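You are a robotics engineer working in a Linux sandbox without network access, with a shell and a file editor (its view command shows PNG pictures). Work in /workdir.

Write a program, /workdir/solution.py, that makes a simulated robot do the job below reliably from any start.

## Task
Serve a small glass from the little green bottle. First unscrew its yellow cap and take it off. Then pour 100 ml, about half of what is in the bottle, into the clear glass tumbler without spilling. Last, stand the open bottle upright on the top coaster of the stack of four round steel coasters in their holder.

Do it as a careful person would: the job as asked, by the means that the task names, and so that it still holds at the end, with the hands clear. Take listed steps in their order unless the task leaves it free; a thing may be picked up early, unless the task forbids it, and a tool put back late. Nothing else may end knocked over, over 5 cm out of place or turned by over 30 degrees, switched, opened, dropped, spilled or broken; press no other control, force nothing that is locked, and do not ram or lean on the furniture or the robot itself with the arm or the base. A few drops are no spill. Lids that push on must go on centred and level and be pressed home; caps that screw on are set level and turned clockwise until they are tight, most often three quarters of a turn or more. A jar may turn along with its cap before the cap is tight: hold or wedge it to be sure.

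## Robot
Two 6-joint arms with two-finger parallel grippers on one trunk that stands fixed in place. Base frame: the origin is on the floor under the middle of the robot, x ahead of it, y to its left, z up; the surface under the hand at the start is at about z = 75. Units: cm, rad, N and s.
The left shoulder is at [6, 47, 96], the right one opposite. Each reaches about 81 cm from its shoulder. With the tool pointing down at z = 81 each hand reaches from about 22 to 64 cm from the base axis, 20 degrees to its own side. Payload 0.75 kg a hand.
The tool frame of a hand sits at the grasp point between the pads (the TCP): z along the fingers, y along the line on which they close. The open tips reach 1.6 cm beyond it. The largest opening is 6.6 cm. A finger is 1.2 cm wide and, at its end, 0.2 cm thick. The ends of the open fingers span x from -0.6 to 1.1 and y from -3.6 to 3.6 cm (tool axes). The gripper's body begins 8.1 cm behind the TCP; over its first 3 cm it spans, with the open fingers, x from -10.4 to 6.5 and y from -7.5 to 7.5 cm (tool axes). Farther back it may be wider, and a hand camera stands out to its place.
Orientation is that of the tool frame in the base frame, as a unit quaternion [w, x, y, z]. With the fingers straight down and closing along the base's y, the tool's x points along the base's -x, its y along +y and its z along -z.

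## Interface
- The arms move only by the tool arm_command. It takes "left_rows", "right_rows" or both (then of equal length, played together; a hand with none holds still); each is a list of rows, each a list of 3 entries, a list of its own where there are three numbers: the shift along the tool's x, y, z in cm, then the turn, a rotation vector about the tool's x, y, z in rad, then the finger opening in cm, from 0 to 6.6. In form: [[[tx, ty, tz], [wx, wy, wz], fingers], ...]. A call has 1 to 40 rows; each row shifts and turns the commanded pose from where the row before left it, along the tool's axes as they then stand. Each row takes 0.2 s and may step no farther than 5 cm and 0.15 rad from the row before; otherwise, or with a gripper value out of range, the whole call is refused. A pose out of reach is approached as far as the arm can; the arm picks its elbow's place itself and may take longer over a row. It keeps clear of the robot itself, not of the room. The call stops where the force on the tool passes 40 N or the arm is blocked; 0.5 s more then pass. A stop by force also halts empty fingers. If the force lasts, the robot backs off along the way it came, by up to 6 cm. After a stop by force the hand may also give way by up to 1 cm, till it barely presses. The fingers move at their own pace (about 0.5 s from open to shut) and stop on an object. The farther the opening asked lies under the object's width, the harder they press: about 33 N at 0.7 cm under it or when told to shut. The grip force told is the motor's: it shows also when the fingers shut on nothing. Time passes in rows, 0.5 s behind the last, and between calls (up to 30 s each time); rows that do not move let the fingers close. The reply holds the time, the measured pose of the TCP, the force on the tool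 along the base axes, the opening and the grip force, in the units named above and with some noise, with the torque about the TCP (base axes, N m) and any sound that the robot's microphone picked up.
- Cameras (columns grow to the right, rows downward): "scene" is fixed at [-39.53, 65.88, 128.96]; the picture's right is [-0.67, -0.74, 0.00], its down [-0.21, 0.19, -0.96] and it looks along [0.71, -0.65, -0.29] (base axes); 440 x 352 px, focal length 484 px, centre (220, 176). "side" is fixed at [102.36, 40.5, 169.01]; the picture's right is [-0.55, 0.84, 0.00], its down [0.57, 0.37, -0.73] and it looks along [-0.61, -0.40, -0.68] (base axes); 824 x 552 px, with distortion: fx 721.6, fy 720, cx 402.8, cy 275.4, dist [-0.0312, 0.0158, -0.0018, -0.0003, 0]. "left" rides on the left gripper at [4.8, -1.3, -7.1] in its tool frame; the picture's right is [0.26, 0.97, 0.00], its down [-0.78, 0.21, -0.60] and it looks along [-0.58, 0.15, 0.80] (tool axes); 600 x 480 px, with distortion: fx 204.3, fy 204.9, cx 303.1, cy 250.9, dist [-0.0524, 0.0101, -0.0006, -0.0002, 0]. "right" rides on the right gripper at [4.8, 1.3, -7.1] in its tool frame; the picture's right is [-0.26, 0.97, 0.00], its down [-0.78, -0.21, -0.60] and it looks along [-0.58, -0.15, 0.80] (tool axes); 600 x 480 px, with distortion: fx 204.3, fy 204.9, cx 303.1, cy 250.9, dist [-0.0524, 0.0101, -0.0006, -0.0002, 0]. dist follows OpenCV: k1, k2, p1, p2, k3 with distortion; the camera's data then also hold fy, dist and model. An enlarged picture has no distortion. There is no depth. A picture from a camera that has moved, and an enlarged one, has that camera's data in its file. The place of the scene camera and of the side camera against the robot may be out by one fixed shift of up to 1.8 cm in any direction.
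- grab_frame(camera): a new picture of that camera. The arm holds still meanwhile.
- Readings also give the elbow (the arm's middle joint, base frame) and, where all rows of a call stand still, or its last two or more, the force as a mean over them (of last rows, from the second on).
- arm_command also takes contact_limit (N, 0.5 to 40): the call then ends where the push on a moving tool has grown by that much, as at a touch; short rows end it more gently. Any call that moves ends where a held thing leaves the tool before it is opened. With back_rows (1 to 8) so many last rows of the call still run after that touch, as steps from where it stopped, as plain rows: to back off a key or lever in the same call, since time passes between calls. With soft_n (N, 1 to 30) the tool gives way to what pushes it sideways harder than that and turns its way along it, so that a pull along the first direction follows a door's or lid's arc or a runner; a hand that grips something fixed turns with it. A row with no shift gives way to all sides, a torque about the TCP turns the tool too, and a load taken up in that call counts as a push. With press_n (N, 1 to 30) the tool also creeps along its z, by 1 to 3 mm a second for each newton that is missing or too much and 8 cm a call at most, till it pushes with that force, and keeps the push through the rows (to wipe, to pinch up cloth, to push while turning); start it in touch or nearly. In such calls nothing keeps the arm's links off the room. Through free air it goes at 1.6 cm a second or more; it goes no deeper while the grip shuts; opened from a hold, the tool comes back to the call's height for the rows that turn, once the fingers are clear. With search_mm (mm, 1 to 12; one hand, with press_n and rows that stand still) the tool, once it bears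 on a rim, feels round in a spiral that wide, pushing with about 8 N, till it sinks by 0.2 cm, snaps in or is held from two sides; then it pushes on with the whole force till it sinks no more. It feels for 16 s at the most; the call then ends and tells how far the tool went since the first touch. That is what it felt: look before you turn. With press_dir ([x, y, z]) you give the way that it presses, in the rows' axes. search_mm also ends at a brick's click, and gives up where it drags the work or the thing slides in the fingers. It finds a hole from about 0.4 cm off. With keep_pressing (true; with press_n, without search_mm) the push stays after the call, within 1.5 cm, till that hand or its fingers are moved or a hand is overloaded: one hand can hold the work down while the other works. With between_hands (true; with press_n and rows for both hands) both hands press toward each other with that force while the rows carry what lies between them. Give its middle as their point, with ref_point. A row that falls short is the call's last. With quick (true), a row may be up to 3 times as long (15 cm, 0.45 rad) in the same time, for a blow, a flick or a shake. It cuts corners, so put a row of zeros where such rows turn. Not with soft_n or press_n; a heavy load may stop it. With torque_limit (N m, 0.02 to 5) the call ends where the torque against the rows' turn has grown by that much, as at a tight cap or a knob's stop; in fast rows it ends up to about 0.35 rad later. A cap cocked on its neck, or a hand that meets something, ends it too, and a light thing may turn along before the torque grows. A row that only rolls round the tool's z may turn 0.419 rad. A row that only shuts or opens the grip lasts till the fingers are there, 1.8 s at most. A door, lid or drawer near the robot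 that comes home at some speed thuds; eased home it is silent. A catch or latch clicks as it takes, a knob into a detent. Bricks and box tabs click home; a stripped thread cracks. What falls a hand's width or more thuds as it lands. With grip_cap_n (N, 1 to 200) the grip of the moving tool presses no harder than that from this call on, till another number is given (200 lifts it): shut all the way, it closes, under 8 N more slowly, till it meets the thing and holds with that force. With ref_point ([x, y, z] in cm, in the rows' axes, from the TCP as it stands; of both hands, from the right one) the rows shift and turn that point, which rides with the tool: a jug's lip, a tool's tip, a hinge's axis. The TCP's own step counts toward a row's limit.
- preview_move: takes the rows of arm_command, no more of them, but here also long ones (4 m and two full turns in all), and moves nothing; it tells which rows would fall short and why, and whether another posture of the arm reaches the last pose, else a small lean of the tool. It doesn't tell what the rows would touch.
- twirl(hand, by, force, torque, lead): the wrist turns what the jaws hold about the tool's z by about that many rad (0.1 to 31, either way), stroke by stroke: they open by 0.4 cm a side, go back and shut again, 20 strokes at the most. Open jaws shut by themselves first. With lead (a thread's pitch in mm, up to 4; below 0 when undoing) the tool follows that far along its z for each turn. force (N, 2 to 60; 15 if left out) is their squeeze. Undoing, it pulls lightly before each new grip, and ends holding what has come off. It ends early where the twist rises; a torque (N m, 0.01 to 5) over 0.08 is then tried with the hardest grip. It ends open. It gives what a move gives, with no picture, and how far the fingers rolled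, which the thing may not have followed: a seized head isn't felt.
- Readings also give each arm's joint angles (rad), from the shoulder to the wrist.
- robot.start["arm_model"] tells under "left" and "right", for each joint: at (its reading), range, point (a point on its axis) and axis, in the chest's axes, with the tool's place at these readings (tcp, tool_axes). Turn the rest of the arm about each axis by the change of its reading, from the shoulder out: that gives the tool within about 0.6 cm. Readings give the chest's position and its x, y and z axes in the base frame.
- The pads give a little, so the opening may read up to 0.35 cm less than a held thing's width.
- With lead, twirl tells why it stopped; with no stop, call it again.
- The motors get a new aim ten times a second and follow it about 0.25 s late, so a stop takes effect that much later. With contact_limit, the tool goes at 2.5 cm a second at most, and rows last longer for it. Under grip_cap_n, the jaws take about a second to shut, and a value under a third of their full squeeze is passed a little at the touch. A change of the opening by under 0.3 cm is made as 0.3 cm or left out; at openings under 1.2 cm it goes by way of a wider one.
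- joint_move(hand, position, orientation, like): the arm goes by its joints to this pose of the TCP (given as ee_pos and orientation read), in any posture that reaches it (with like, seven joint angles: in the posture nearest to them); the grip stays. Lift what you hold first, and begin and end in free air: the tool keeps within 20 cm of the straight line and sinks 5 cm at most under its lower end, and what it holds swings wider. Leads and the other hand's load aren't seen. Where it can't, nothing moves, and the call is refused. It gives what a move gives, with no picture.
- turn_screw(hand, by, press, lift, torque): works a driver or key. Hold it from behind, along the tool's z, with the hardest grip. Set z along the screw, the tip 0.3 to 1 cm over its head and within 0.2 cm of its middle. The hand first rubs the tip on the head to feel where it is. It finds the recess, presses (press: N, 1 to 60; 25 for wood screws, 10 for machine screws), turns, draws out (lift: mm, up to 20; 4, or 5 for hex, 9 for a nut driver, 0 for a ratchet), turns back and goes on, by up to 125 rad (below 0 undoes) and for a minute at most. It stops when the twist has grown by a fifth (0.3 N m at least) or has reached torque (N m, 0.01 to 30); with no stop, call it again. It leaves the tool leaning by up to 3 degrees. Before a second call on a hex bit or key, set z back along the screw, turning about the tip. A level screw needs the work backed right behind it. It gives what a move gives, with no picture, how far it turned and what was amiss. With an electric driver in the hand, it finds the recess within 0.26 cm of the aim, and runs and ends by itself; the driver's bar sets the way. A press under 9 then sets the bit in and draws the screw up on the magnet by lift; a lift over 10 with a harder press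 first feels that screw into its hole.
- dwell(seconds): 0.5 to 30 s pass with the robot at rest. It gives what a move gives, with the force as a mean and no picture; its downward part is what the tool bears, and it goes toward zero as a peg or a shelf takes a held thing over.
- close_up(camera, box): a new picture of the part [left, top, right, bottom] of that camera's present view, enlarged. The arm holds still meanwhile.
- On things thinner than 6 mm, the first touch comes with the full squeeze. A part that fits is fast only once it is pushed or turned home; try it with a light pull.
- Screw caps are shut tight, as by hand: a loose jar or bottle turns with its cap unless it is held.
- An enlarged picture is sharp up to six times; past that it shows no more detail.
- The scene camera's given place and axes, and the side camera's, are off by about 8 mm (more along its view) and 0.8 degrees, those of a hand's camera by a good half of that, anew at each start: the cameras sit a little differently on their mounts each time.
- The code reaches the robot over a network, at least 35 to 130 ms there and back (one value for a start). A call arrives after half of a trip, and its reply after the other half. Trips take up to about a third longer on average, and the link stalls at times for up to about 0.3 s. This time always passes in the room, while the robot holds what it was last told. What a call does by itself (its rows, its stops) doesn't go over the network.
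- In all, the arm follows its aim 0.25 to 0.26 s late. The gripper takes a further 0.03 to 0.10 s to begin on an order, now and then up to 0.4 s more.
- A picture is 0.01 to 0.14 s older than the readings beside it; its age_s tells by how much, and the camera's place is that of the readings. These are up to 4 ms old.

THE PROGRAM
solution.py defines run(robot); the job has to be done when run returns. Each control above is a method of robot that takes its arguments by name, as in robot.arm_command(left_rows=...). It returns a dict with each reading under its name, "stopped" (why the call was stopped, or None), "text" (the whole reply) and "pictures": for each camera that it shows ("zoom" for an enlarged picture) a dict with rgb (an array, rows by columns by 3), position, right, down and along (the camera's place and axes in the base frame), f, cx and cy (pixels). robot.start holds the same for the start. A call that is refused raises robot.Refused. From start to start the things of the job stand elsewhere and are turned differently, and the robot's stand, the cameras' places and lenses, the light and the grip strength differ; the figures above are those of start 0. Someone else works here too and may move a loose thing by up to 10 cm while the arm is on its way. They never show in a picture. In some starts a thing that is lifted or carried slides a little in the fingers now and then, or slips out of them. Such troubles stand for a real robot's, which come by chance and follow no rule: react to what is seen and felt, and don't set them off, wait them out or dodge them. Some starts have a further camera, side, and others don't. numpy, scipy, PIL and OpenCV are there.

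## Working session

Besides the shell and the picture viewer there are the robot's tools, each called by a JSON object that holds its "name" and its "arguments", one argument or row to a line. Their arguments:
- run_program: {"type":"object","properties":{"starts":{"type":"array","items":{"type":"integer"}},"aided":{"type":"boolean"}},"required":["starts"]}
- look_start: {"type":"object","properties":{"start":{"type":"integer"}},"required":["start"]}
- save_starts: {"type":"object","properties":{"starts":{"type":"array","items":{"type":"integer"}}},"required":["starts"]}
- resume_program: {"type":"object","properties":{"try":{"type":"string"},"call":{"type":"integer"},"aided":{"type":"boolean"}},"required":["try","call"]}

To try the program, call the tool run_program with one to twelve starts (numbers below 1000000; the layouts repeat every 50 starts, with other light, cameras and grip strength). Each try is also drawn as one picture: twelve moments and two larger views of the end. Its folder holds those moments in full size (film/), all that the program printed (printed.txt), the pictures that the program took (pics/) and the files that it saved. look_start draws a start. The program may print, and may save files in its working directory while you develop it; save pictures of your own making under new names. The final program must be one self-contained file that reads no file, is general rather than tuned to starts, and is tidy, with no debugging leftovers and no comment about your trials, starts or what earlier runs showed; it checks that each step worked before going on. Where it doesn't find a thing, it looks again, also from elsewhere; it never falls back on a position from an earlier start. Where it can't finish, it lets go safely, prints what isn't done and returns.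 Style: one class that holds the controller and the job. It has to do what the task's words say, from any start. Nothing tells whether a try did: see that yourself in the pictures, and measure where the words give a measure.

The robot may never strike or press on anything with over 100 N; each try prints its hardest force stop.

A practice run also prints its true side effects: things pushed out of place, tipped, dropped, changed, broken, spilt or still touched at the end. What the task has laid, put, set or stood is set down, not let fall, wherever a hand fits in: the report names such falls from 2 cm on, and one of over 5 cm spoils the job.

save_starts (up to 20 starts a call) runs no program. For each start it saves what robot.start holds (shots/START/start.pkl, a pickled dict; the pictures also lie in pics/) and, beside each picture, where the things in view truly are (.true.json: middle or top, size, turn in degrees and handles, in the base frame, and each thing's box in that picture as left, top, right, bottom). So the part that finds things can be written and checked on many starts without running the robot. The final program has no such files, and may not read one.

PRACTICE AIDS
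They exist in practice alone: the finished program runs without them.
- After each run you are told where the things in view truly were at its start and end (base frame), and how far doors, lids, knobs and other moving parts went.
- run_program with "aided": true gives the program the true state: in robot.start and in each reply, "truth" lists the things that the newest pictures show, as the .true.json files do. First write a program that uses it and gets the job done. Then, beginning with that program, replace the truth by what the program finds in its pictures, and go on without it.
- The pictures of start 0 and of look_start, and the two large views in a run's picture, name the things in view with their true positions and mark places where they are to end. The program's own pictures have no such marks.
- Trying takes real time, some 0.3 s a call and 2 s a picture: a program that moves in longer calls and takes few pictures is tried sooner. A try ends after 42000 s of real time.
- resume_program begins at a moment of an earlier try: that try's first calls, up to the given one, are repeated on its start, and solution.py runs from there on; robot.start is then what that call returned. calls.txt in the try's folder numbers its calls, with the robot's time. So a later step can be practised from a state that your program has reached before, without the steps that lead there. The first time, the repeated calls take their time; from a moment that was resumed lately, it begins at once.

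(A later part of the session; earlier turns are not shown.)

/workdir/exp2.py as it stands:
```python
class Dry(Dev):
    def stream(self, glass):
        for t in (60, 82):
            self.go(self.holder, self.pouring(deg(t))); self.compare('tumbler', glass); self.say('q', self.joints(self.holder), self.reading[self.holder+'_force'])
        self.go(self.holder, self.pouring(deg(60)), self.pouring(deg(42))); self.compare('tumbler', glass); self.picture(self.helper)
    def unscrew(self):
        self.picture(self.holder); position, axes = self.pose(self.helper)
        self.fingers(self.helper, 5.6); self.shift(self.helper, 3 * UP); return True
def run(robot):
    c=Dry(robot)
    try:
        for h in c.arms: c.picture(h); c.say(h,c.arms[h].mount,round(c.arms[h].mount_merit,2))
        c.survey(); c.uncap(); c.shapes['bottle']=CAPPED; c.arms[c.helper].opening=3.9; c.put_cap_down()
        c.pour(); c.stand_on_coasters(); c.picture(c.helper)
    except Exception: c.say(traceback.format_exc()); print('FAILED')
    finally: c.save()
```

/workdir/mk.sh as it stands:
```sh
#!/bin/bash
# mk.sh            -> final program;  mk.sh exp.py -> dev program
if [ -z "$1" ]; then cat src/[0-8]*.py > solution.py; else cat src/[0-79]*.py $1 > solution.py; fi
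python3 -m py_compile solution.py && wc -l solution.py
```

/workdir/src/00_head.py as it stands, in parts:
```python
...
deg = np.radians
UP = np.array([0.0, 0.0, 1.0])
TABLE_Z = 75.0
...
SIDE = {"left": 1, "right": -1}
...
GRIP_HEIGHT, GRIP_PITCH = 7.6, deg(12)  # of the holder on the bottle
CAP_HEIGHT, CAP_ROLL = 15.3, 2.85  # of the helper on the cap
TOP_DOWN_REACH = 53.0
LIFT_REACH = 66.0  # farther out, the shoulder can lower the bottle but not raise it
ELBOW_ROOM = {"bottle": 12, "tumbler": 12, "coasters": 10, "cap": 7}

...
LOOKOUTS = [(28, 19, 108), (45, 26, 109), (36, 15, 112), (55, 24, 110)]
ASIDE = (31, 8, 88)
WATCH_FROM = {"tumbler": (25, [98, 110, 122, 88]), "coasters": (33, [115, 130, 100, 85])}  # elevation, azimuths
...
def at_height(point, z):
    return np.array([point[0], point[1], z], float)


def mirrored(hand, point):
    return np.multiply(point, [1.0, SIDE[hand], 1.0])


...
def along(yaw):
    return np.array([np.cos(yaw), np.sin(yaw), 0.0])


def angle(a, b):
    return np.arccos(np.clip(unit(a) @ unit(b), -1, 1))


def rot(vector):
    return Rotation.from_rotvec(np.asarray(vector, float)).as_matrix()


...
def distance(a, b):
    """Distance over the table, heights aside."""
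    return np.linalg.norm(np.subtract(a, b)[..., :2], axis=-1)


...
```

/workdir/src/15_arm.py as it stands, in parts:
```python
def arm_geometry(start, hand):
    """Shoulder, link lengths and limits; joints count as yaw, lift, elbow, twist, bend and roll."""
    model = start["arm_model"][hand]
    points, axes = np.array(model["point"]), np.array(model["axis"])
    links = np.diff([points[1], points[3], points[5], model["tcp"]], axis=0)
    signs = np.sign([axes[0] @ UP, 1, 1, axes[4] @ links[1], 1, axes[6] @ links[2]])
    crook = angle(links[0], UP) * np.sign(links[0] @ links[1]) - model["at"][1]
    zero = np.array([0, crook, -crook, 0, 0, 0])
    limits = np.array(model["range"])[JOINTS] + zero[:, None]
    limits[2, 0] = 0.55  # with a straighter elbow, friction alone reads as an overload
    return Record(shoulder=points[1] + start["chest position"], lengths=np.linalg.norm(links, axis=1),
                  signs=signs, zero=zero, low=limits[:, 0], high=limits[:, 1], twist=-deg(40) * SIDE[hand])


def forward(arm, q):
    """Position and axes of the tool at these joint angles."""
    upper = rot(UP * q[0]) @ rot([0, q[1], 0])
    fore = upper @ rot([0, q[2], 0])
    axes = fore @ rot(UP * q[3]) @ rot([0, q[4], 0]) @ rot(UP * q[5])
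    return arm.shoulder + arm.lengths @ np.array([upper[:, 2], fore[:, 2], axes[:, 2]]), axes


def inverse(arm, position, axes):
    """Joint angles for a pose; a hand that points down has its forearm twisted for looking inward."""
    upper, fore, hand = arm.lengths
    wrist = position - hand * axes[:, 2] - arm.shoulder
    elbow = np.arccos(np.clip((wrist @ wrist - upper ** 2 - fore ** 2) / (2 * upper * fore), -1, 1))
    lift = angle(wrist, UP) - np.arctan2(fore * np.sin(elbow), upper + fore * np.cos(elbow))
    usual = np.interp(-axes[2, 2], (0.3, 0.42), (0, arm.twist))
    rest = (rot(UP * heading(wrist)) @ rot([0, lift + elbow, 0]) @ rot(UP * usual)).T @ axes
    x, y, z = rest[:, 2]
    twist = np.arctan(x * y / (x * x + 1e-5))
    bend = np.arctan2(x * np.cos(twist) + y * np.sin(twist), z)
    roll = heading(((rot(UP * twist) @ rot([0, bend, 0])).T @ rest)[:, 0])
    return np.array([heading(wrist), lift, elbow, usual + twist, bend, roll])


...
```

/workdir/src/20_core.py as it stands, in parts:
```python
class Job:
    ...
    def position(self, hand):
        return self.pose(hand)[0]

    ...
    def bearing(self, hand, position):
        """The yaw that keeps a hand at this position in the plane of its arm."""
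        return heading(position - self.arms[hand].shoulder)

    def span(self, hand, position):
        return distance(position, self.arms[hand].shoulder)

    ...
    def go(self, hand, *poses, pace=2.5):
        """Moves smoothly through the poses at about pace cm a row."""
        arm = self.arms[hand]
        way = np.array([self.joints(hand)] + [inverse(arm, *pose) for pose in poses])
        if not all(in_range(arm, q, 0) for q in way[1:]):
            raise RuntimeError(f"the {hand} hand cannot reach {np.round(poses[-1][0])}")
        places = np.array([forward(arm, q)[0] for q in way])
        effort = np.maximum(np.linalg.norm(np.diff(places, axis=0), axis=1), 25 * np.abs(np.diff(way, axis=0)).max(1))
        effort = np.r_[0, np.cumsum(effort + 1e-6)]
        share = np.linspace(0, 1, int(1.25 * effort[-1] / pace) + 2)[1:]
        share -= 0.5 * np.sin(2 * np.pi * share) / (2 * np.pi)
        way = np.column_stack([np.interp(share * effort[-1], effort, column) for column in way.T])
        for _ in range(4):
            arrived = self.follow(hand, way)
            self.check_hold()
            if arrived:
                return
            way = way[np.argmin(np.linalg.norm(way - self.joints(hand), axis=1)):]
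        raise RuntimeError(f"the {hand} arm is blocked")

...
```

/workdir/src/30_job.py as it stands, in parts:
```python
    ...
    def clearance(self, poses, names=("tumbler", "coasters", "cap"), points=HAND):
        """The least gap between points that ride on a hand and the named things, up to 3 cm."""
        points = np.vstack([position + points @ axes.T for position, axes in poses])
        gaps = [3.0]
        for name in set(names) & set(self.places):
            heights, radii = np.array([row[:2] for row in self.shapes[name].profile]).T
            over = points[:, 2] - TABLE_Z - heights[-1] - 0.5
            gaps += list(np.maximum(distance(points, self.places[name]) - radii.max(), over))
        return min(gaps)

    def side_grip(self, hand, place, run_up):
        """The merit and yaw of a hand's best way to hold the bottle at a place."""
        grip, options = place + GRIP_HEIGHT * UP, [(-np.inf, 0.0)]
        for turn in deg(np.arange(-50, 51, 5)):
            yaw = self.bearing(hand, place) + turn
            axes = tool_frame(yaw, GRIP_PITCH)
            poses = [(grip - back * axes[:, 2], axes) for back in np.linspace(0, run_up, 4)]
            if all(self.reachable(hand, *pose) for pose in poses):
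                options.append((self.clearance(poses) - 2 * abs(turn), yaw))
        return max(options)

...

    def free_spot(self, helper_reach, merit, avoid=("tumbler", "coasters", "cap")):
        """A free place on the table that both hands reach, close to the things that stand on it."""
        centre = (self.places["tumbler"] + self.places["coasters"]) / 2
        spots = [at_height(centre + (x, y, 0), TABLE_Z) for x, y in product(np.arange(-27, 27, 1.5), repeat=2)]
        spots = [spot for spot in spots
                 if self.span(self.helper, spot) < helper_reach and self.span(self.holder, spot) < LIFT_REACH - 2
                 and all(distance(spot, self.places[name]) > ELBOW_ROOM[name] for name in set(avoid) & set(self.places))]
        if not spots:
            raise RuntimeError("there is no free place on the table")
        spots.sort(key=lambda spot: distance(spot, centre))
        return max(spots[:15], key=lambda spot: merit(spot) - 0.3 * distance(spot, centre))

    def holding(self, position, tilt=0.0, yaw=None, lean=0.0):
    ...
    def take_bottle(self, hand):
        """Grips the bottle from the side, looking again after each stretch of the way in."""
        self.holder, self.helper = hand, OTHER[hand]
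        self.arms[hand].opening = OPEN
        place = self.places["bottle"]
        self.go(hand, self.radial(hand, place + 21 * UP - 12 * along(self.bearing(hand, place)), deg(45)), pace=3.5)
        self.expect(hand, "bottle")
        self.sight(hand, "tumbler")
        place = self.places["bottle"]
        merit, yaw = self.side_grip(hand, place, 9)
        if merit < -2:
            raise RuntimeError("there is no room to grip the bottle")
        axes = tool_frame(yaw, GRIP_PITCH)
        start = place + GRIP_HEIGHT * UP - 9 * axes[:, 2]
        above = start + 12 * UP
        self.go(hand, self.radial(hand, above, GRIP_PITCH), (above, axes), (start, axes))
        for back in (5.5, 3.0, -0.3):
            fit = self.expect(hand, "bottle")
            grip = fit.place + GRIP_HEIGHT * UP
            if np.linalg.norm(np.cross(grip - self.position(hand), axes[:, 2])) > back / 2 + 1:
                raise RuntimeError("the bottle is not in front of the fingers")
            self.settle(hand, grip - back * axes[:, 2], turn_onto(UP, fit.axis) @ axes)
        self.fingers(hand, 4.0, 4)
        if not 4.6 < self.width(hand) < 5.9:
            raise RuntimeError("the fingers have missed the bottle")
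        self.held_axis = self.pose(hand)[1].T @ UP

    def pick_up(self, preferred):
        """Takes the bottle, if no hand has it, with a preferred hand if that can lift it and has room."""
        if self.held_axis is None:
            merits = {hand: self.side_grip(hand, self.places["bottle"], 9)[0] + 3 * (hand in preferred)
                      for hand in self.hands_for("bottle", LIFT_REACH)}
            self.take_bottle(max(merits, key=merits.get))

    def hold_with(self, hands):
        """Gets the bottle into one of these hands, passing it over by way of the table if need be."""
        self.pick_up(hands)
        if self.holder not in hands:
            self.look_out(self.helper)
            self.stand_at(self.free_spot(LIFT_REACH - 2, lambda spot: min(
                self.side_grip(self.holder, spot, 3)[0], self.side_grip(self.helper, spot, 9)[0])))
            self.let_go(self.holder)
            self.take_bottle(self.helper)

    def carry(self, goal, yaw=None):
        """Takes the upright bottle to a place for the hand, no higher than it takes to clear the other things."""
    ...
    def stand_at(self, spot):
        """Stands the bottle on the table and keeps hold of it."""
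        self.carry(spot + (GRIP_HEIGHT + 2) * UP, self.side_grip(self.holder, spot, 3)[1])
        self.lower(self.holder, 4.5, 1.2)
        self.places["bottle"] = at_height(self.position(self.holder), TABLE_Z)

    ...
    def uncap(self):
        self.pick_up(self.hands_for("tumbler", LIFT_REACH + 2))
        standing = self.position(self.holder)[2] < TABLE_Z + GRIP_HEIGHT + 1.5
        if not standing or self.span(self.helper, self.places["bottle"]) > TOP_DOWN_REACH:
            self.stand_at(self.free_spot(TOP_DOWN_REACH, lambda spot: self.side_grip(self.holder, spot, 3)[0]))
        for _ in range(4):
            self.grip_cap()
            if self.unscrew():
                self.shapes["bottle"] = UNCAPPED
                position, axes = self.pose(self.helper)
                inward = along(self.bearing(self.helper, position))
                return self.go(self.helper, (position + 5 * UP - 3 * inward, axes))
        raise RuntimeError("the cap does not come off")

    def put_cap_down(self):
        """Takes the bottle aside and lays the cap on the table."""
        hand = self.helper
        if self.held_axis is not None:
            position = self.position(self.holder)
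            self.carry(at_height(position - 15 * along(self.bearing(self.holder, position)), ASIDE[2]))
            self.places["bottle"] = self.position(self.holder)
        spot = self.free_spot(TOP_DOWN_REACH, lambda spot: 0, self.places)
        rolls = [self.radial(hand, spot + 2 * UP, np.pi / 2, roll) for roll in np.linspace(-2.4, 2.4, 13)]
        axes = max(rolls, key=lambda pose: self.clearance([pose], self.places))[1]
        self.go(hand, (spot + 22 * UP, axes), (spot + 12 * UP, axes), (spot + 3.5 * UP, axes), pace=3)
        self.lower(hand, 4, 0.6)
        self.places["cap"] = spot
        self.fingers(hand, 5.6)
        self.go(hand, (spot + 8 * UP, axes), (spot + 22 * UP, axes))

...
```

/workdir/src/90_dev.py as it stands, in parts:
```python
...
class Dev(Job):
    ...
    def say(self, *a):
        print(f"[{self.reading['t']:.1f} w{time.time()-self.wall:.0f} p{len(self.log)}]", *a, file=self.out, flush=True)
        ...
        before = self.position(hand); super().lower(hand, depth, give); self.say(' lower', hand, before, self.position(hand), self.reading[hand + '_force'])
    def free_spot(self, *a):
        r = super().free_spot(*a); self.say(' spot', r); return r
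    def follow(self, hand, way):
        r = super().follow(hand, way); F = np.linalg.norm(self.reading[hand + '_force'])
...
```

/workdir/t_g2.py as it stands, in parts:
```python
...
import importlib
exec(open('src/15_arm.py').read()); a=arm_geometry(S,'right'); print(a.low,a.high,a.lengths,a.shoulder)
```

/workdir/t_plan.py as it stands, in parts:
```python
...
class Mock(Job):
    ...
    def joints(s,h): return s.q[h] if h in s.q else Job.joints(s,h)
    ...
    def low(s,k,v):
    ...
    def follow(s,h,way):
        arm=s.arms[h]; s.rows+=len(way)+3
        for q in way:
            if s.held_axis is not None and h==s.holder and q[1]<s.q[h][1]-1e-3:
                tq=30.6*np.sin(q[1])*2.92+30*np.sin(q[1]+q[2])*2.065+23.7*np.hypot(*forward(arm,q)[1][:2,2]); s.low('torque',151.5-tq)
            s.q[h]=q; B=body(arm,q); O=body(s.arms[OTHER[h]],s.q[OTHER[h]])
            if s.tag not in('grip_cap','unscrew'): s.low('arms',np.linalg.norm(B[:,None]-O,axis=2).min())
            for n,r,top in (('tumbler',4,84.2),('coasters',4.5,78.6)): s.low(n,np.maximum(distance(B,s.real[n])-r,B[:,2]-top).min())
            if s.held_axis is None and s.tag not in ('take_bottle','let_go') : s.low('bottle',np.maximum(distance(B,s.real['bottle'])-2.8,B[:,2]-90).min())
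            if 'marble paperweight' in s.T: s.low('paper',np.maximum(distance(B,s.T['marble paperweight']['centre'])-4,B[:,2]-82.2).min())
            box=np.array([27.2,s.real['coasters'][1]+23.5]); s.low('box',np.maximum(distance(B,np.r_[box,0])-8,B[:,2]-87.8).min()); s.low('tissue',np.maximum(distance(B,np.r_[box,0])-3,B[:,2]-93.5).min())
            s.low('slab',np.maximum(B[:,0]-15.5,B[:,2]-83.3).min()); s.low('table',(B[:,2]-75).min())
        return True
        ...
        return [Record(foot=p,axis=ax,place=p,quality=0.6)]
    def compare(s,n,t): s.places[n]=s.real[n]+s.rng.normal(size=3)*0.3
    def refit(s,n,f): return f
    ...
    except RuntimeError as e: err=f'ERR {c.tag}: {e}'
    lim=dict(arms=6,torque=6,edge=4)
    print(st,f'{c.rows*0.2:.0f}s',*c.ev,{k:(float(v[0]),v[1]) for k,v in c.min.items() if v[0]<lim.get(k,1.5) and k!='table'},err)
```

```bash
cd /workdir && python - <<'EOF'
p='src/00_head.py'; s=open(p).read()
s=s.replace("TOP_DOWN_REACH = 53.0\n","TOP_DOWN_REACH, POUR_REACH = 53.0, 70.0\n")
s=s.replace("ELBOW_ROOM =","STAND_X, STAND_Z = 15.5, 83.3  # the front edge of the robot's own stand\nELBOW_ROOM =")
open(p,'w').write(s)
p='src/30_job.py'; s=open(p).read()
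s=s.replace("LIFT_REACH + 2)","POUR_REACH)")
s=s.replace("back / 2 + 1:","back / 2 + 1.4:")
s=s.replace('''        """The least gap between points that ride on a hand and the named things, up to 3 cm."""''','''        """The least gap from points that ride on a hand to the named things and the stand, up to 3 cm."""''')
s=s.replace("        gaps = [3.0]\n","        gaps = [3.0, *np.maximum(points[:, 0] - STAND_X, points[:, 2] - STAND_Z)]\n")
s=s.replace("return self.go(self.helper, (position + 5 * UP - 3 * inward, axes))","return self.go(self.helper, (position + 2 * UP - inward, axes), (position + 4 * UP - 8 * inward, axes))")
s=s.replace("at_height(position - 15 * along(self.bearing(self.holder, position)), ASIDE[2]))","at_height(position - 15 * along(self.bearing(self.holder, position)), TABLE_Z + GRIP_HEIGHT + 3))")
open(p,'w').write(s)
p='t_plan.py'; s=open(p).read()
s=s.replace("s.low('torque',151.5-tq)","s.low('torque',151.5-tq); tq>151 and print('  tq',s.tag,forward(arm,q)[0],q*57.3)").replace("s.rng.normal(size=3)*0.3","s.rng.normal(size=3)*0.2").replace("lim=dict(arms=6,","lim=dict(arms=4,tumbler=1,")
open(p,'w').write(s)
EOF
python t_plan.py
```

```text
0 99s left spot[34.8 -2.6] l-t l-c spot[46.1 14.1] {'arms': (1.9, ''), 'slab': (0.9, 'carry')} 
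1 119s right spot[39.1  6.3] r-t spot[46.8  1.9] left l-c spot[45.9 18.7] {'arms': (1.6, '')} 
2 91s left spot[37.5 -4.5] l-t l-c spot[46.5 19.1] {'arms': (3.1, '')} 
3 118s right spot[38.9  6.3] r-t spot[44.7  1.9] left l-c spot[46.3 14. ] {'arms': (2.5, ''), 'coasters': (1.4, 'take_bottle')} 
4 92s left l-t l-c spot[45.7 19.3] {'arms': (2.8, ''), 'slab': (0.5, 'carry')} 
5 90s left spot[38.8 -5.5] l-t l-c spot[46.3 19.1] {'arms': (2.5, '')} 
6 122s right spot[37.7  6.8] r-t spot[36.4 -0.9] left l-c spot[45.8 13.9] {'arms': (2.0, '')} 
7 87s left l-t l-c spot[46.  14.1] {'arms': (2.3, ''), 'slab': (1.1, 'carry')} 
8 122s right spot[38.8  6.2] r-t spot[46.4  1.9] left l-c spot[46.3 14.1] {'arms': (1.4, ''), 'coasters': (0.5, 'take_bottle')} 
9 120s right spot[39.4  6.1] r-t spot[45.5  1.3] left l-c spot[46.1 13.7] {'arms': (2.6, '')} 
10 100s left spot[32.9 -2.2] l-t l-c spot[45.7 13.9] {'arms': (2.3, ''), 'slab': (0.8, 'carry')} 
11 90s left spot[37.9 -5.5] l-t l-c spot[46.1 14.1] {'arms': (3.4, '')} 
12 120s right spot[39.4  6.7] r-t spot[48.5  0.5] left l-c spot[46.1 13.8] {'arms': (2.6, '')} 
13 122s right spot[38.6  5.9] r-t spot[45.9  3. ] left l-c spot[46. 14.] {'arms': (0.9, '')} 
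14 92s left spot[37.4 -4.4] l-t l-c spot[46.1 18.7] {'arms': (1.5, '')} 
15 94s left spot[37.6 -5. ] l-t l-c spot[46.2 18.7] {'arms': (2.5, 'let_go')} 
16 123s right r-t spot[32.2  2.2] left l-c spot[46.3 19.2] {'arms': (2.9, '')} 
17 115s right r-t spot[37.2 -0.4] left l-c spot[45.8 19. ] {'arms': (2.5, '')} 
18 89s left spot[39.1 -5.8] l-t l-c spot[45.8 18.9] {'arms': (2.5, '')} 
19 121s right spot[38.4  6.4] r-t spot[45.9  1.9] left l-c spot[46.  13.7] {'arms': (1.6, ''), 'coasters': (0.7, 'take_bottle')} 
  tq carry [48.5 -2.5 82.9] [-64.8  74.1  50.6 -85.5 -60.9  50.7]
  tq carry [48.5 -3.2 83.2] [-64.8  74.   50.6 -83.6 -59.6  48.9]
  tq carry [48.5 -3.9 83.6] [-64.8  73.9  50.6 -81.7 -58.2  47. ]
  tq carry [48.4 -4.7 83.9] [-64.8  73.7  50.7 -79.7 -56.8  45.1]
  tq carry [48.4 -5.5 84.3] [-64.8  73.6  50.7 -77.6 -55.2  43. ]
  tq carry [48.2 -6.3 84.6] [-64.8  73.4  50.8 -75.3 -53.6  40.8]
  tq carry [48.1 -7.2 85. ] [-64.8  73.3  50.8 -72.8 -51.9  38.4]
  tq carry [47.8 -8.2 85.3] [-64.8  73.1  50.8 -70.2 -50.   35.9]
  tq carry [47.5 -9.1 85.7] [-64.8  72.9  50.9 -67.4 -48.   33.1]
  tq carry [ 47.1 -10.2  86. ] [-64.8  72.7  50.9 -64.3 -45.8  30.2]
  tq carry [ 46.6 -11.2  86.3] [-64.8  72.4  51.  -61.  -43.5  27. ]
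  tq carry [ 46.  -12.3  86.6] [-64.8  72.2  51.1 -57.5 -41.   23.6]
  tq carry [ 45.4 -13.3  86.7] [-64.8  71.9  51.1 -53.7 -38.3  19.9]
  tq carry [ 44.6 -14.4  86.9] [-64.8  71.6  51.2 -49.7 -35.5  16. ]
  tq carry [ 43.7 -15.4  86.9] [-64.8  71.3  51.3 -45.5 -32.5  11.9]
  tq carry [ 42.8 -16.3  86.8] [-64.8  71.   51.3 -41.  -29.3   7.6]
  tq carry [ 41.8 -17.1  86.6] [-64.8  70.7  51.4 -36.3 -26.    3.1]
  tq carry [ 40.8 -17.7  86.2] [-64.8  70.4  51.5 -31.5 -22.6  -1.6]
  tq carry [ 39.8 -18.2  85.8] [-64.8  70.   51.6 -26.5 -19.   -6.5]
  tq carry [ 38.9 -18.5  85.2] [-64.8  69.7  51.7 -21.3 -15.3 -11.5]
  tq carry [ 38.1 -18.7  84.5] [-64.8  69.3  51.8 -16.  -11.6 -16.6]
  tq carry [ 37.3 -18.6  83.8] [-64.8  68.9  51.9 -10.6  -7.8 -21.8]
  tq carry [ 36.8 -18.3  83. ] [-64.8  68.6  52.   -5.2  -3.9 -27.1]
  tq carry [ 36.4 -17.8  82.2] [-64.8  68.2  52.    0.3  -0.  -32.3]
  tq carry [ 36.3 -17.1  81.5] [-64.8  67.8  52.1   5.7   3.9 -37.6]
  tq carry [ 36.3 -16.3  80.8] [-64.8  67.4  52.2  11.2   7.7 -42.9]
  tq carry [ 36.6 -15.4  80.3] [-64.8  67.   52.3  16.5  11.5 -48.1]
  tq carry [ 37.  -14.4  79.9] [-64.8  66.7  52.4  21.8  15.3 -53.2]
  tq carry [ 37.6 -13.3  79.7] [-64.8  66.3  52.5  27.   18.9 -58.2]
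  tq carry [ 38.3 -12.3  79.6] [-64.8  66.   52.6  32.   22.5 -63.1]
  tq carry [ 39.1 -11.2  79.7] [-64.8  65.6  52.7  36.9  26.  -67.8]
  tq carry [ 40.  -10.2  80. ] [-64.8  65.3  52.8  41.5  29.3 -72.3]
  tq carry [40.9 -9.2 80.5] [-64.8  65.   52.8  46.   32.4 -76.6]
  tq carry [41.8 -8.2 81.1] [-64.8  64.7  52.9  50.2  35.4 -80.7]
  tq carry [42.6 -7.4 81.8] [-64.8  64.4  53.   54.2  38.3 -84.6]
  tq carry [43.4 -6.6 82.5] [-64.8  64.2  53.   58.   40.9 -88.3]
  tq carry [44.2 -5.9 83.4] [-64.8  63.9  53.1  61.5  43.4 -91.7]
  tq carry [44.9 -5.3 84.3] [-64.8  63.7  53.2  64.8  45.8 -94.9]
  tq carry [45.5 -4.7 85.2] [-64.8  63.5  53.2  67.9  48.  -97.8]
  tq carry [46.  -4.2 86.1] [ -64.8   63.3   53.3   70.7   50.  -100.6]
  tq carry [46.5 -3.8 87. ] [ -64.8   63.1   53.3   73.3   51.8 -103.1]
  tq carry [46.9 -3.4 87.9] [ -64.8   62.9   53.3   75.8   53.6 -105.5]
  tq carry [47.2 -3.1 88.7] [ -64.8   62.8   53.4   78.1   55.2 -107.7]
  tq carry [47.6 -2.8 89.5] [ -64.8   62.6   53.4   80.2   56.7 -109.8]
  tq carry [47.8 -2.5 90.3] [ -64.8   62.5   53.5   82.2   58.1 -111.7]
  tq carry [48.  -2.2 91.1] [ -64.8   62.3   53.5   84.1   59.5 -113.6]
  tq carry [48.2 -2.  91.9] [ -64.8   62.2   53.5   86.    60.8 -115.4]
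  tq carry [48.4 -1.8 92.7] [ -64.8   62.1   53.6   87.8   62.1 -117.2]
  tq carry [48.2 -1.9 92. ] [ -64.8   62.    53.7   86.    60.9 -115.4]
  tq carry [48.  -2.1 91.4] [ -64.8   62.    53.8   84.2   59.6 -113.5]
  tq carry [47.8 -2.3 90.7] [ -64.8   61.9   53.9   82.3   58.3 -111.7]
  tq carry [47.6 -2.5 90.1] [ -64.8   61.8   54.1   80.4   57.  -109.8]
  tq carry [47.3 -2.7 89.4] [ -64.8   61.8   54.2   78.4   55.6 -107.8]
  tq carry [47.  -3.  88.8] [ -64.8   61.7   54.4   76.3   54.1 -105.7]
  tq carry [46.6 -3.3 88.1] [ -64.7   61.6   54.5   74.1   52.6 -103.6]
  tq carry [46.2 -3.6 87.4] [ -64.7   61.5   54.7   71.8   51.  -101.3]
  tq carry [45.8 -3.9 86.8] [-64.7  61.4  54.9  69.4  49.4 -98.9]
  tq carry [45.3 -4.3 86.2] [-64.7  61.3  55.   66.9  47.6 -96.4]
  tq carry [44.8 -4.7 85.5] [-64.7  61.3  55.2  64.2  45.8 -93.8]
  tq carry [44.2 -5.2 85. ] [-64.6  61.1  55.4  61.4  43.8 -91. ]
  tq carry [43.6 -5.7 84.4] [-64.6  61.   55.6  58.3  41.7 -88. ]
  tq carry [ 36.3 -15.4  86.5] [-64.2  59.1  59.5   4.1   4.1 -34.2]
  tq carry [ 36.5 -15.9  87.6] [-64.1  58.9  59.8  -1.1   0.6 -29.1]
  tq carry [ 36.8 -16.2  88.6] [-64.1  58.7  60.2  -6.4  -3.1 -23.9]
  tq carry [ 37.4 -16.4  89.7] [-64.1  58.6  60.6 -11.7  -6.8 -18.6]
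  tq carry [ 38.1 -16.4  90.8] [-64.   58.4  61.  -17.1 -10.5 -13.3]
  tq carry [ 38.9 -16.1  91.8] [-64.   58.2  61.4 -22.5 -14.3  -7.9]
  tq carry [ 39.9 -15.7  92.7] [-63.9  58.   61.8 -28.  -18.1  -2.5]
  tq carry [ 40.9 -15.   93.5] [-63.9  57.8  62.1 -33.5 -21.9   2.9]
  tq carry [ 42.  -14.1  94.1] [-63.8  57.6  62.5 -38.9 -25.6   8.3]
  tq carry [ 43.2 -13.   94.6] [-63.8  57.4  62.9 -44.4 -29.4  13.7]
  tq carry [ 44.2 -11.7  94.9] [-63.8  57.2  63.3 -49.8 -33.1  19.1]
  tq carry [ 45.2 -10.2  95.1] [-63.7  57.   63.7 -55.1 -36.8  24.4]
  tq carry [46.1 -8.7 95.1] [-63.7  56.8  64.  -60.4 -40.5  29.6]
  tq carry [46.9 -7.  94.9] [-63.6  56.6  64.4 -65.5 -44.1  34.7]
20 150s right spot[39.   6.5] r-t spot[48.1 -1. ] left l-c spot[46.  18.9] {'arms': (1.8, ''), 'tumbler': (0.9, 'pour'), 'slab': (1.2, 'take_bottle'), 'torque': (-8.9, 'carry')} 
21 88s left l-t l-c spot[45.9 14. ] {'arms': (2.2, ''), 'slab': (0.8, 'carry')} 
22 119s right spot[38.6  5.5] r-t spot[36.  -1.8] left l-c spot[46.1 14.1] {'arms': (1.6, '')} 
23 118s right spot[39.2  5.7] r-t spot[46.9  1. ] left l-c spot[45.9 13.9] {'arms': (0.7, ''), 'coasters': (0.5, 'take_bottle')} 
24 144s left spot[40.4 -6.7] spot[41.9  5.3] right r-t spot[44.9  3.7] left l-c spot[45.9 19. ] {'arms': (2.9, '')} 
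25 117s right spot[38.3  5.9] r-t spot[49. -0.] left l-c spot[46.1 14.4] {'arms': (1.3, '')} 
26 119s right spot[39.7  6.6] r-t spot[37. -1.] left l-c spot[46.  19.1] {'arms': (3.0, '')} 
27 84s left l-t l-c spot[46.  14.1] {'arms': (3.3, 'put_cap_down')} 
28 118s right spot[38.2  6. ] r-t spot[45.4  2.9] left l-c spot[45.8 14.1] {'arms': (1.5, ''), 'coasters': (0.8, 'carry')} 
29 91s left spot[35.4 -3. ] l-t l-c spot[46.4 19.2] {'arms': (0.8, '')} 
```

```bash
cd /workdir && python - <<'EOF'
p='src/00_head.py'; s=open(p).read()
s=s.replace("ASIDE = (31, 8, 88)","ASIDE = (31, 9, 87)")
open(p,'w').write(s)
p='src/15_arm.py'; s=open(p).read()
s=s.replace('''def inverse(arm, position, axes):
    """Joint angles for a pose; a hand that points down has its forearm twisted for looking inward."""''','''def inverse(arm, position, axes, twist=0.0):
    """Joint angles for a pose: the forearm near this twist, or turned inward if the hand points down."""''')
s=s.replace("(0.3, 0.42), (0, arm.twist))","(0.3, 0.42), (twist, arm.inward))").replace("twist=-deg(40) * SIDE[hand])","inward=-deg(40) * SIDE[hand])")
s=s.replace("    twist = np.arctan(x * y","    turn = np.arctan(x * y").replace("x * np.cos(twist) + y * np.sin(twist)","x * np.cos(turn) + y * np.sin(turn)").replace("rot(UP * twist) @ rot([0, bend","rot(UP * turn) @ rot([0, bend").replace("usual + twist,","usual + turn,")
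open(p,'w').write(s)
p='src/20_core.py'; s=open(p).read()
s=s.replace('''        way = np.array([self.joints(hand)] + [inverse(arm, *pose) for pose in poses])
''','''        way = [self.joints(hand)]
        for pose in poses:
            way.append(inverse(arm, *pose, np.clip(way[-1][3], -1, 1)))
        way = np.array(way)
''')
open(p,'w').write(s)
p='src/30_job.py'; s=open(p).read()
s=s.replace("np.arange(-50, 51, 5)","np.arange(-40, 41, 5)")
s=s.replace('''                options.append((self.clearance(poses) - 2 * abs(turn), yaw))''','''                strain = max(0, self.span(hand, grip - 20 * axes[:, 2]) + 19 - LIFT_REACH)
                options.append((self.clearance(poses) - 2 * abs(turn) - 0.5 * strain, yaw))''')
s=s.replace('''def free_spot(self, helper_reach, merit, avoid=("tumbler", "coasters", "cap")):''','''def free_spots(self, helper_reach, avoid=("tumbler", "coasters", "cap")):''')
s=s.replace('''"""A free place on the table that both hands reach, close to the things that stand on it."""''','''"""Free places that both hands reach; first those nearest to the things that stand on the table."""''')
s=s.replace('''        spots.sort(key=lambda spot: distance(spot, centre))
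        return max(spots[:15], key=lambda spot: merit(spot) - 0.3 * distance(spot, centre))
''','''        return sorted(spots, key=lambda spot: distance(spot, centre))
''')
s=s.replace('''            self.stand_at(self.free_spot(LIFT_REACH - 2, lambda spot: min(
                self.side_grip(self.holder, spot, 3)[0], self.side_grip(self.helper, spot, 9)[0])))
''','''            self.stand_at(max(self.free_spots(LIFT_REACH - 2)[:50],
                              key=lambda spot: min(self.side_grip(hand, spot, 9)[0] for hand in SIDE)))
''')
s=s.replace('''            self.stand_at(self.free_spot(TOP_DOWN_REACH, lambda spot: self.side_grip(self.holder, spot, 3)[0]))
''','''            self.stand_at(max(self.free_spots(TOP_DOWN_REACH)[:8], key=lambda spot: self.side_grip(self.holder, spot, 3)[0]))
''')
s=s.replace("self.free_spot(TOP_DOWN_REACH, lambda spot: 0, self.places)","self.free_spots(TOP_DOWN_REACH, self.places)[0]")
s=s.replace('''            position = self.position(self.holder)
            self.carry(at_height(position - 15 * along(self.bearing(self.holder, position)), TABLE_Z + GRIP_HEIGHT + 3))
''','''            self.carry(mirrored(self.holder, ASIDE))
''')
s=s.replace('''self.side_grip(hand, self.places["bottle"], 9)[0] + 3 * (hand in preferred)''','''self.side_grip(hand, self.places["bottle"], 9)[0] + 2 * (hand in preferred) + SIDE[hand] / 2''')
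open(p,'w').write(s)
p='src/90_dev.py'; s=open(p).read()
s=s.replace("""    def free_spot(self, *a):
        r = super().free_spot(*a); self.say(' spot', r); return r
""","")
open(p,'w').write(s)
p='t_plan.py'; s=open(p).read()
s=s.replace("; tq>151 and print('  tq',s.tag,forward(arm,q)[0],q*57.3)","").replace("arms=4,","arms=0.5,upright=-8,")
s=s.replace("            s.q[h]=q;","            if s.held_axis is not None and h==s.holder and s.tag=='carry': s.low('upright',-np.degrees(angle(forward(arm,q)[1]@s.held_axis,UP)))\n            s.q[h]=q;")
open(p,'w').write(s)
EOF
python t_plan.py
```

```text
0 98s left spot[34.8 -2.6] l-t l-c spot[46.1 14.1] {'upright': (-13.5, 'carry')} 
1 121s right spot[39.1  6.3] r-t spot[36.3 -2.6] left l-c spot[45.9 18.7] {'upright': (-9.0, 'carry')} 
2 91s left spot[37.5 -4.5] l-t l-c spot[46.5 19.1] {} 
3 122s right spot[38.9  6.3] r-t spot[38.7 -7.1] left l-c spot[46.3 14. ] {} 
4 100s left l-t l-c spot[45.7 19.3] {} 
5 90s left spot[38.8 -5.5] l-t l-c spot[46.3 19.1] {} 
6 123s right spot[37.7  6.8] r-t spot[36.4 -5.4] left l-c spot[45.8 13.9] {} 
7 88s left l-t l-c spot[46.  14.1] {} 
8 124s right spot[38.8  6.2] r-t spot[35.9 -2.6] left l-c spot[46.3 14.1] {'upright': (-19.1, 'carry')} 
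9 122s right spot[39.4  6.1] r-t spot[36.5 -1.7] left l-c spot[46.1 13.7] {'upright': (-10.4, 'carry')} 
10 98s left spot[32.9 -2.2] l-t l-c spot[45.7 13.9] {'upright': (-12.2, 'carry')} 
11 90s left spot[37.9 -5.5] l-t l-c spot[46.1 14.1] {'upright': (-9.0, 'carry')} 
12 122s right spot[39.4  6.7] r-t spot[39.5 -5.5] left l-c spot[46.1 13.8] {} 
13 126s right spot[38.6  5.9] r-t spot[38.4 -7.5] left l-c spot[46. 14.] {'upright': (-13.6, 'carry')} 
14 91s left spot[37.4 -4.4] l-t l-c spot[46.1 18.7] {} 
15 94s left spot[37.6 -5. ] l-t l-c spot[46.2 18.7] {'upright': (-17.3, 'carry')} 
16 104s left spot[36.4 -3.7] l-t l-c spot[46.  18.9] {} 
17 104s left spot[35.9 -3.3] l-t l-c spot[46.2 18.8] {'coasters': (1.3, 'take_bottle')} 
18 89s left spot[39.1 -5.8] l-t l-c spot[45.8 18.9] {} 
19 125s right spot[38.4  6.4] r-t spot[38.4 -7.1] left l-c spot[46.  13.7] {'upright': (-15.3, 'carry')} 
20 123s right spot[39.   6.5] r-t spot[36.1 -2.5] left l-c spot[46.  18.9] {'tumbler': (0.9, 'pour')} 
21 88s left l-t l-c spot[45.9 14. ] {} 
22 91s left spot[40.1 -6.5] l-t l-c spot[46.1 13.6] {'upright': (-11.4, 'carry')} 
23 117s right spot[39.2  5.7] r-t spot[36.4 -2. ] left l-c spot[45.9 13.9] {} 
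24 141s left spot[40.4 -6.7] spot[37.4  0.8] right r-t spot[37.4  0.7] left l-c spot[45.9 19. ] {} 
25 120s right spot[38.3  5.9] r-t spot[38.5 -7.5] left l-c spot[46.1 14.4] {} 
26 120s right spot[39.7  6.6] r-t spot[37. -1.] left l-c spot[46.  19.1] {} 
27 85s left l-t l-c spot[46.  14.1] {} 
28 121s right spot[38.2  6. ] r-t spot[37.9 -7.6] left l-c spot[45.8 14.1] {} 
29 102s left spot[35.4 -3. ] l-t l-c spot[46.4 19.2] {} 
```

```bash
cd /workdir && python - <<'EOF'
p='src/30_job.py'; s=open(p).read()
s=s.replace('''            self.stand_at(max(self.free_spots(LIFT_REACH - 2)[:50],
                              key=lambda spot: min(self.side_grip(hand, spot, 9)[0] for hand in SIDE)))
''','''            self.stand_at(max(self.free_spots(LIFT_REACH - 2)[:50], key=lambda spot: min(
                self.side_grip(hand, spot, 9)[0] for hand in SIDE) - 0.15 * distance(spot, self.places["coasters"])))
''')
open(p,'w').write(s)
EOF
python t_plan.py | cut -c1-110 | grep right; ./mk.sh exp2.py
```

```text
0 98s left spot[34.8 -2.6] l-t l-c spot[46.1 14.1] {'upright': (-13.5, 'carry')} 
1 125s right spot[39.1  6.3] r-t spot[33.3 10.9] left l-c spot[45.9 18.7] {'box': (-2.1, 'take_bottle'), 'tiss
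3 125s right spot[38.9  6.3] r-t spot[32.7 10.9] left l-c spot[46.3 14. ] {'box': (-4.4, 'take_bottle'), 'tiss
6 127s right spot[37.7  6.8] r-t spot[31.9 11.1] left l-c spot[45.8 13.9] {'box': (-3.6, 'take_bottle'), 'tiss
8 130s right spot[38.8  6.2] r-t spot[32.9 10.9] left l-c spot[46.3 14.1] {'box': (-3.4, 'take_bottle'), 'tiss
9 127s right spot[39.4  6.1] r-t spot[33.5 10.3] left l-c spot[46.1 13.7] {'box': (-3.2, 'take_bottle'), 'tiss
10 98s left spot[32.9 -2.2] l-t l-c spot[45.7 13.9] {'upright': (-12.2, 'carry')} 
11 90s left spot[37.9 -5.5] l-t l-c spot[46.1 14.1] {'upright': (-9.0, 'carry')} 
12 122s right spot[39.4  6.7] r-t spot[35.   0.5] left l-c spot[46.1 13.8] {} 
13 130s right spot[38.6  5.9] r-t spot[32.4 10.5] left l-c spot[46. 14.] {'box': (-3.6, 'take_bottle'), 'tissu
15 94s left spot[37.6 -5. ] l-t l-c spot[46.2 18.7] {'upright': (-17.3, 'carry')} 
19 129s right spot[38.4  6.4] r-t spot[32.4 10.9] left l-c spot[46.  13.7] {'box': (-3.2, 'take_bottle'), 'tis
20 126s right spot[39.   6.5] r-t spot[33.1 11. ] left l-c spot[46.  18.9] {'tumbler': (0.9, 'pour'), 'box': (
22 91s left spot[40.1 -6.5] l-t l-c spot[46.1 13.6] {'upright': (-11.4, 'carry')} 
23 122s right spot[39.2  5.7] r-t spot[33.4 10. ] left l-c spot[45.9 13.9] {'box': (-3.3, 'take_bottle'), 'tis
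24 141s left spot[40.4 -6.7] spot[37.4  8.3] right r-t spot[37.4  8.2] left l-c spot[45.9 19. ] {} 
25 119s right spot[38.3  5.9] r-t spot[34. -0.] left l-c spot[46.1 14.4] {} 
26 124s right spot[39.7  6.6] r-t spot[32.5 11. ] left l-c spot[46.  19.1] {'box': (-2.1, 'take_bottle'), 'tis
28 126s right spot[38.2  6. ] r-t spot[31.9 10.4] left l-c spot[45.8 14.1] {'box': (-3.5, 'take_bottle'), 'tis
943 solution.py
```

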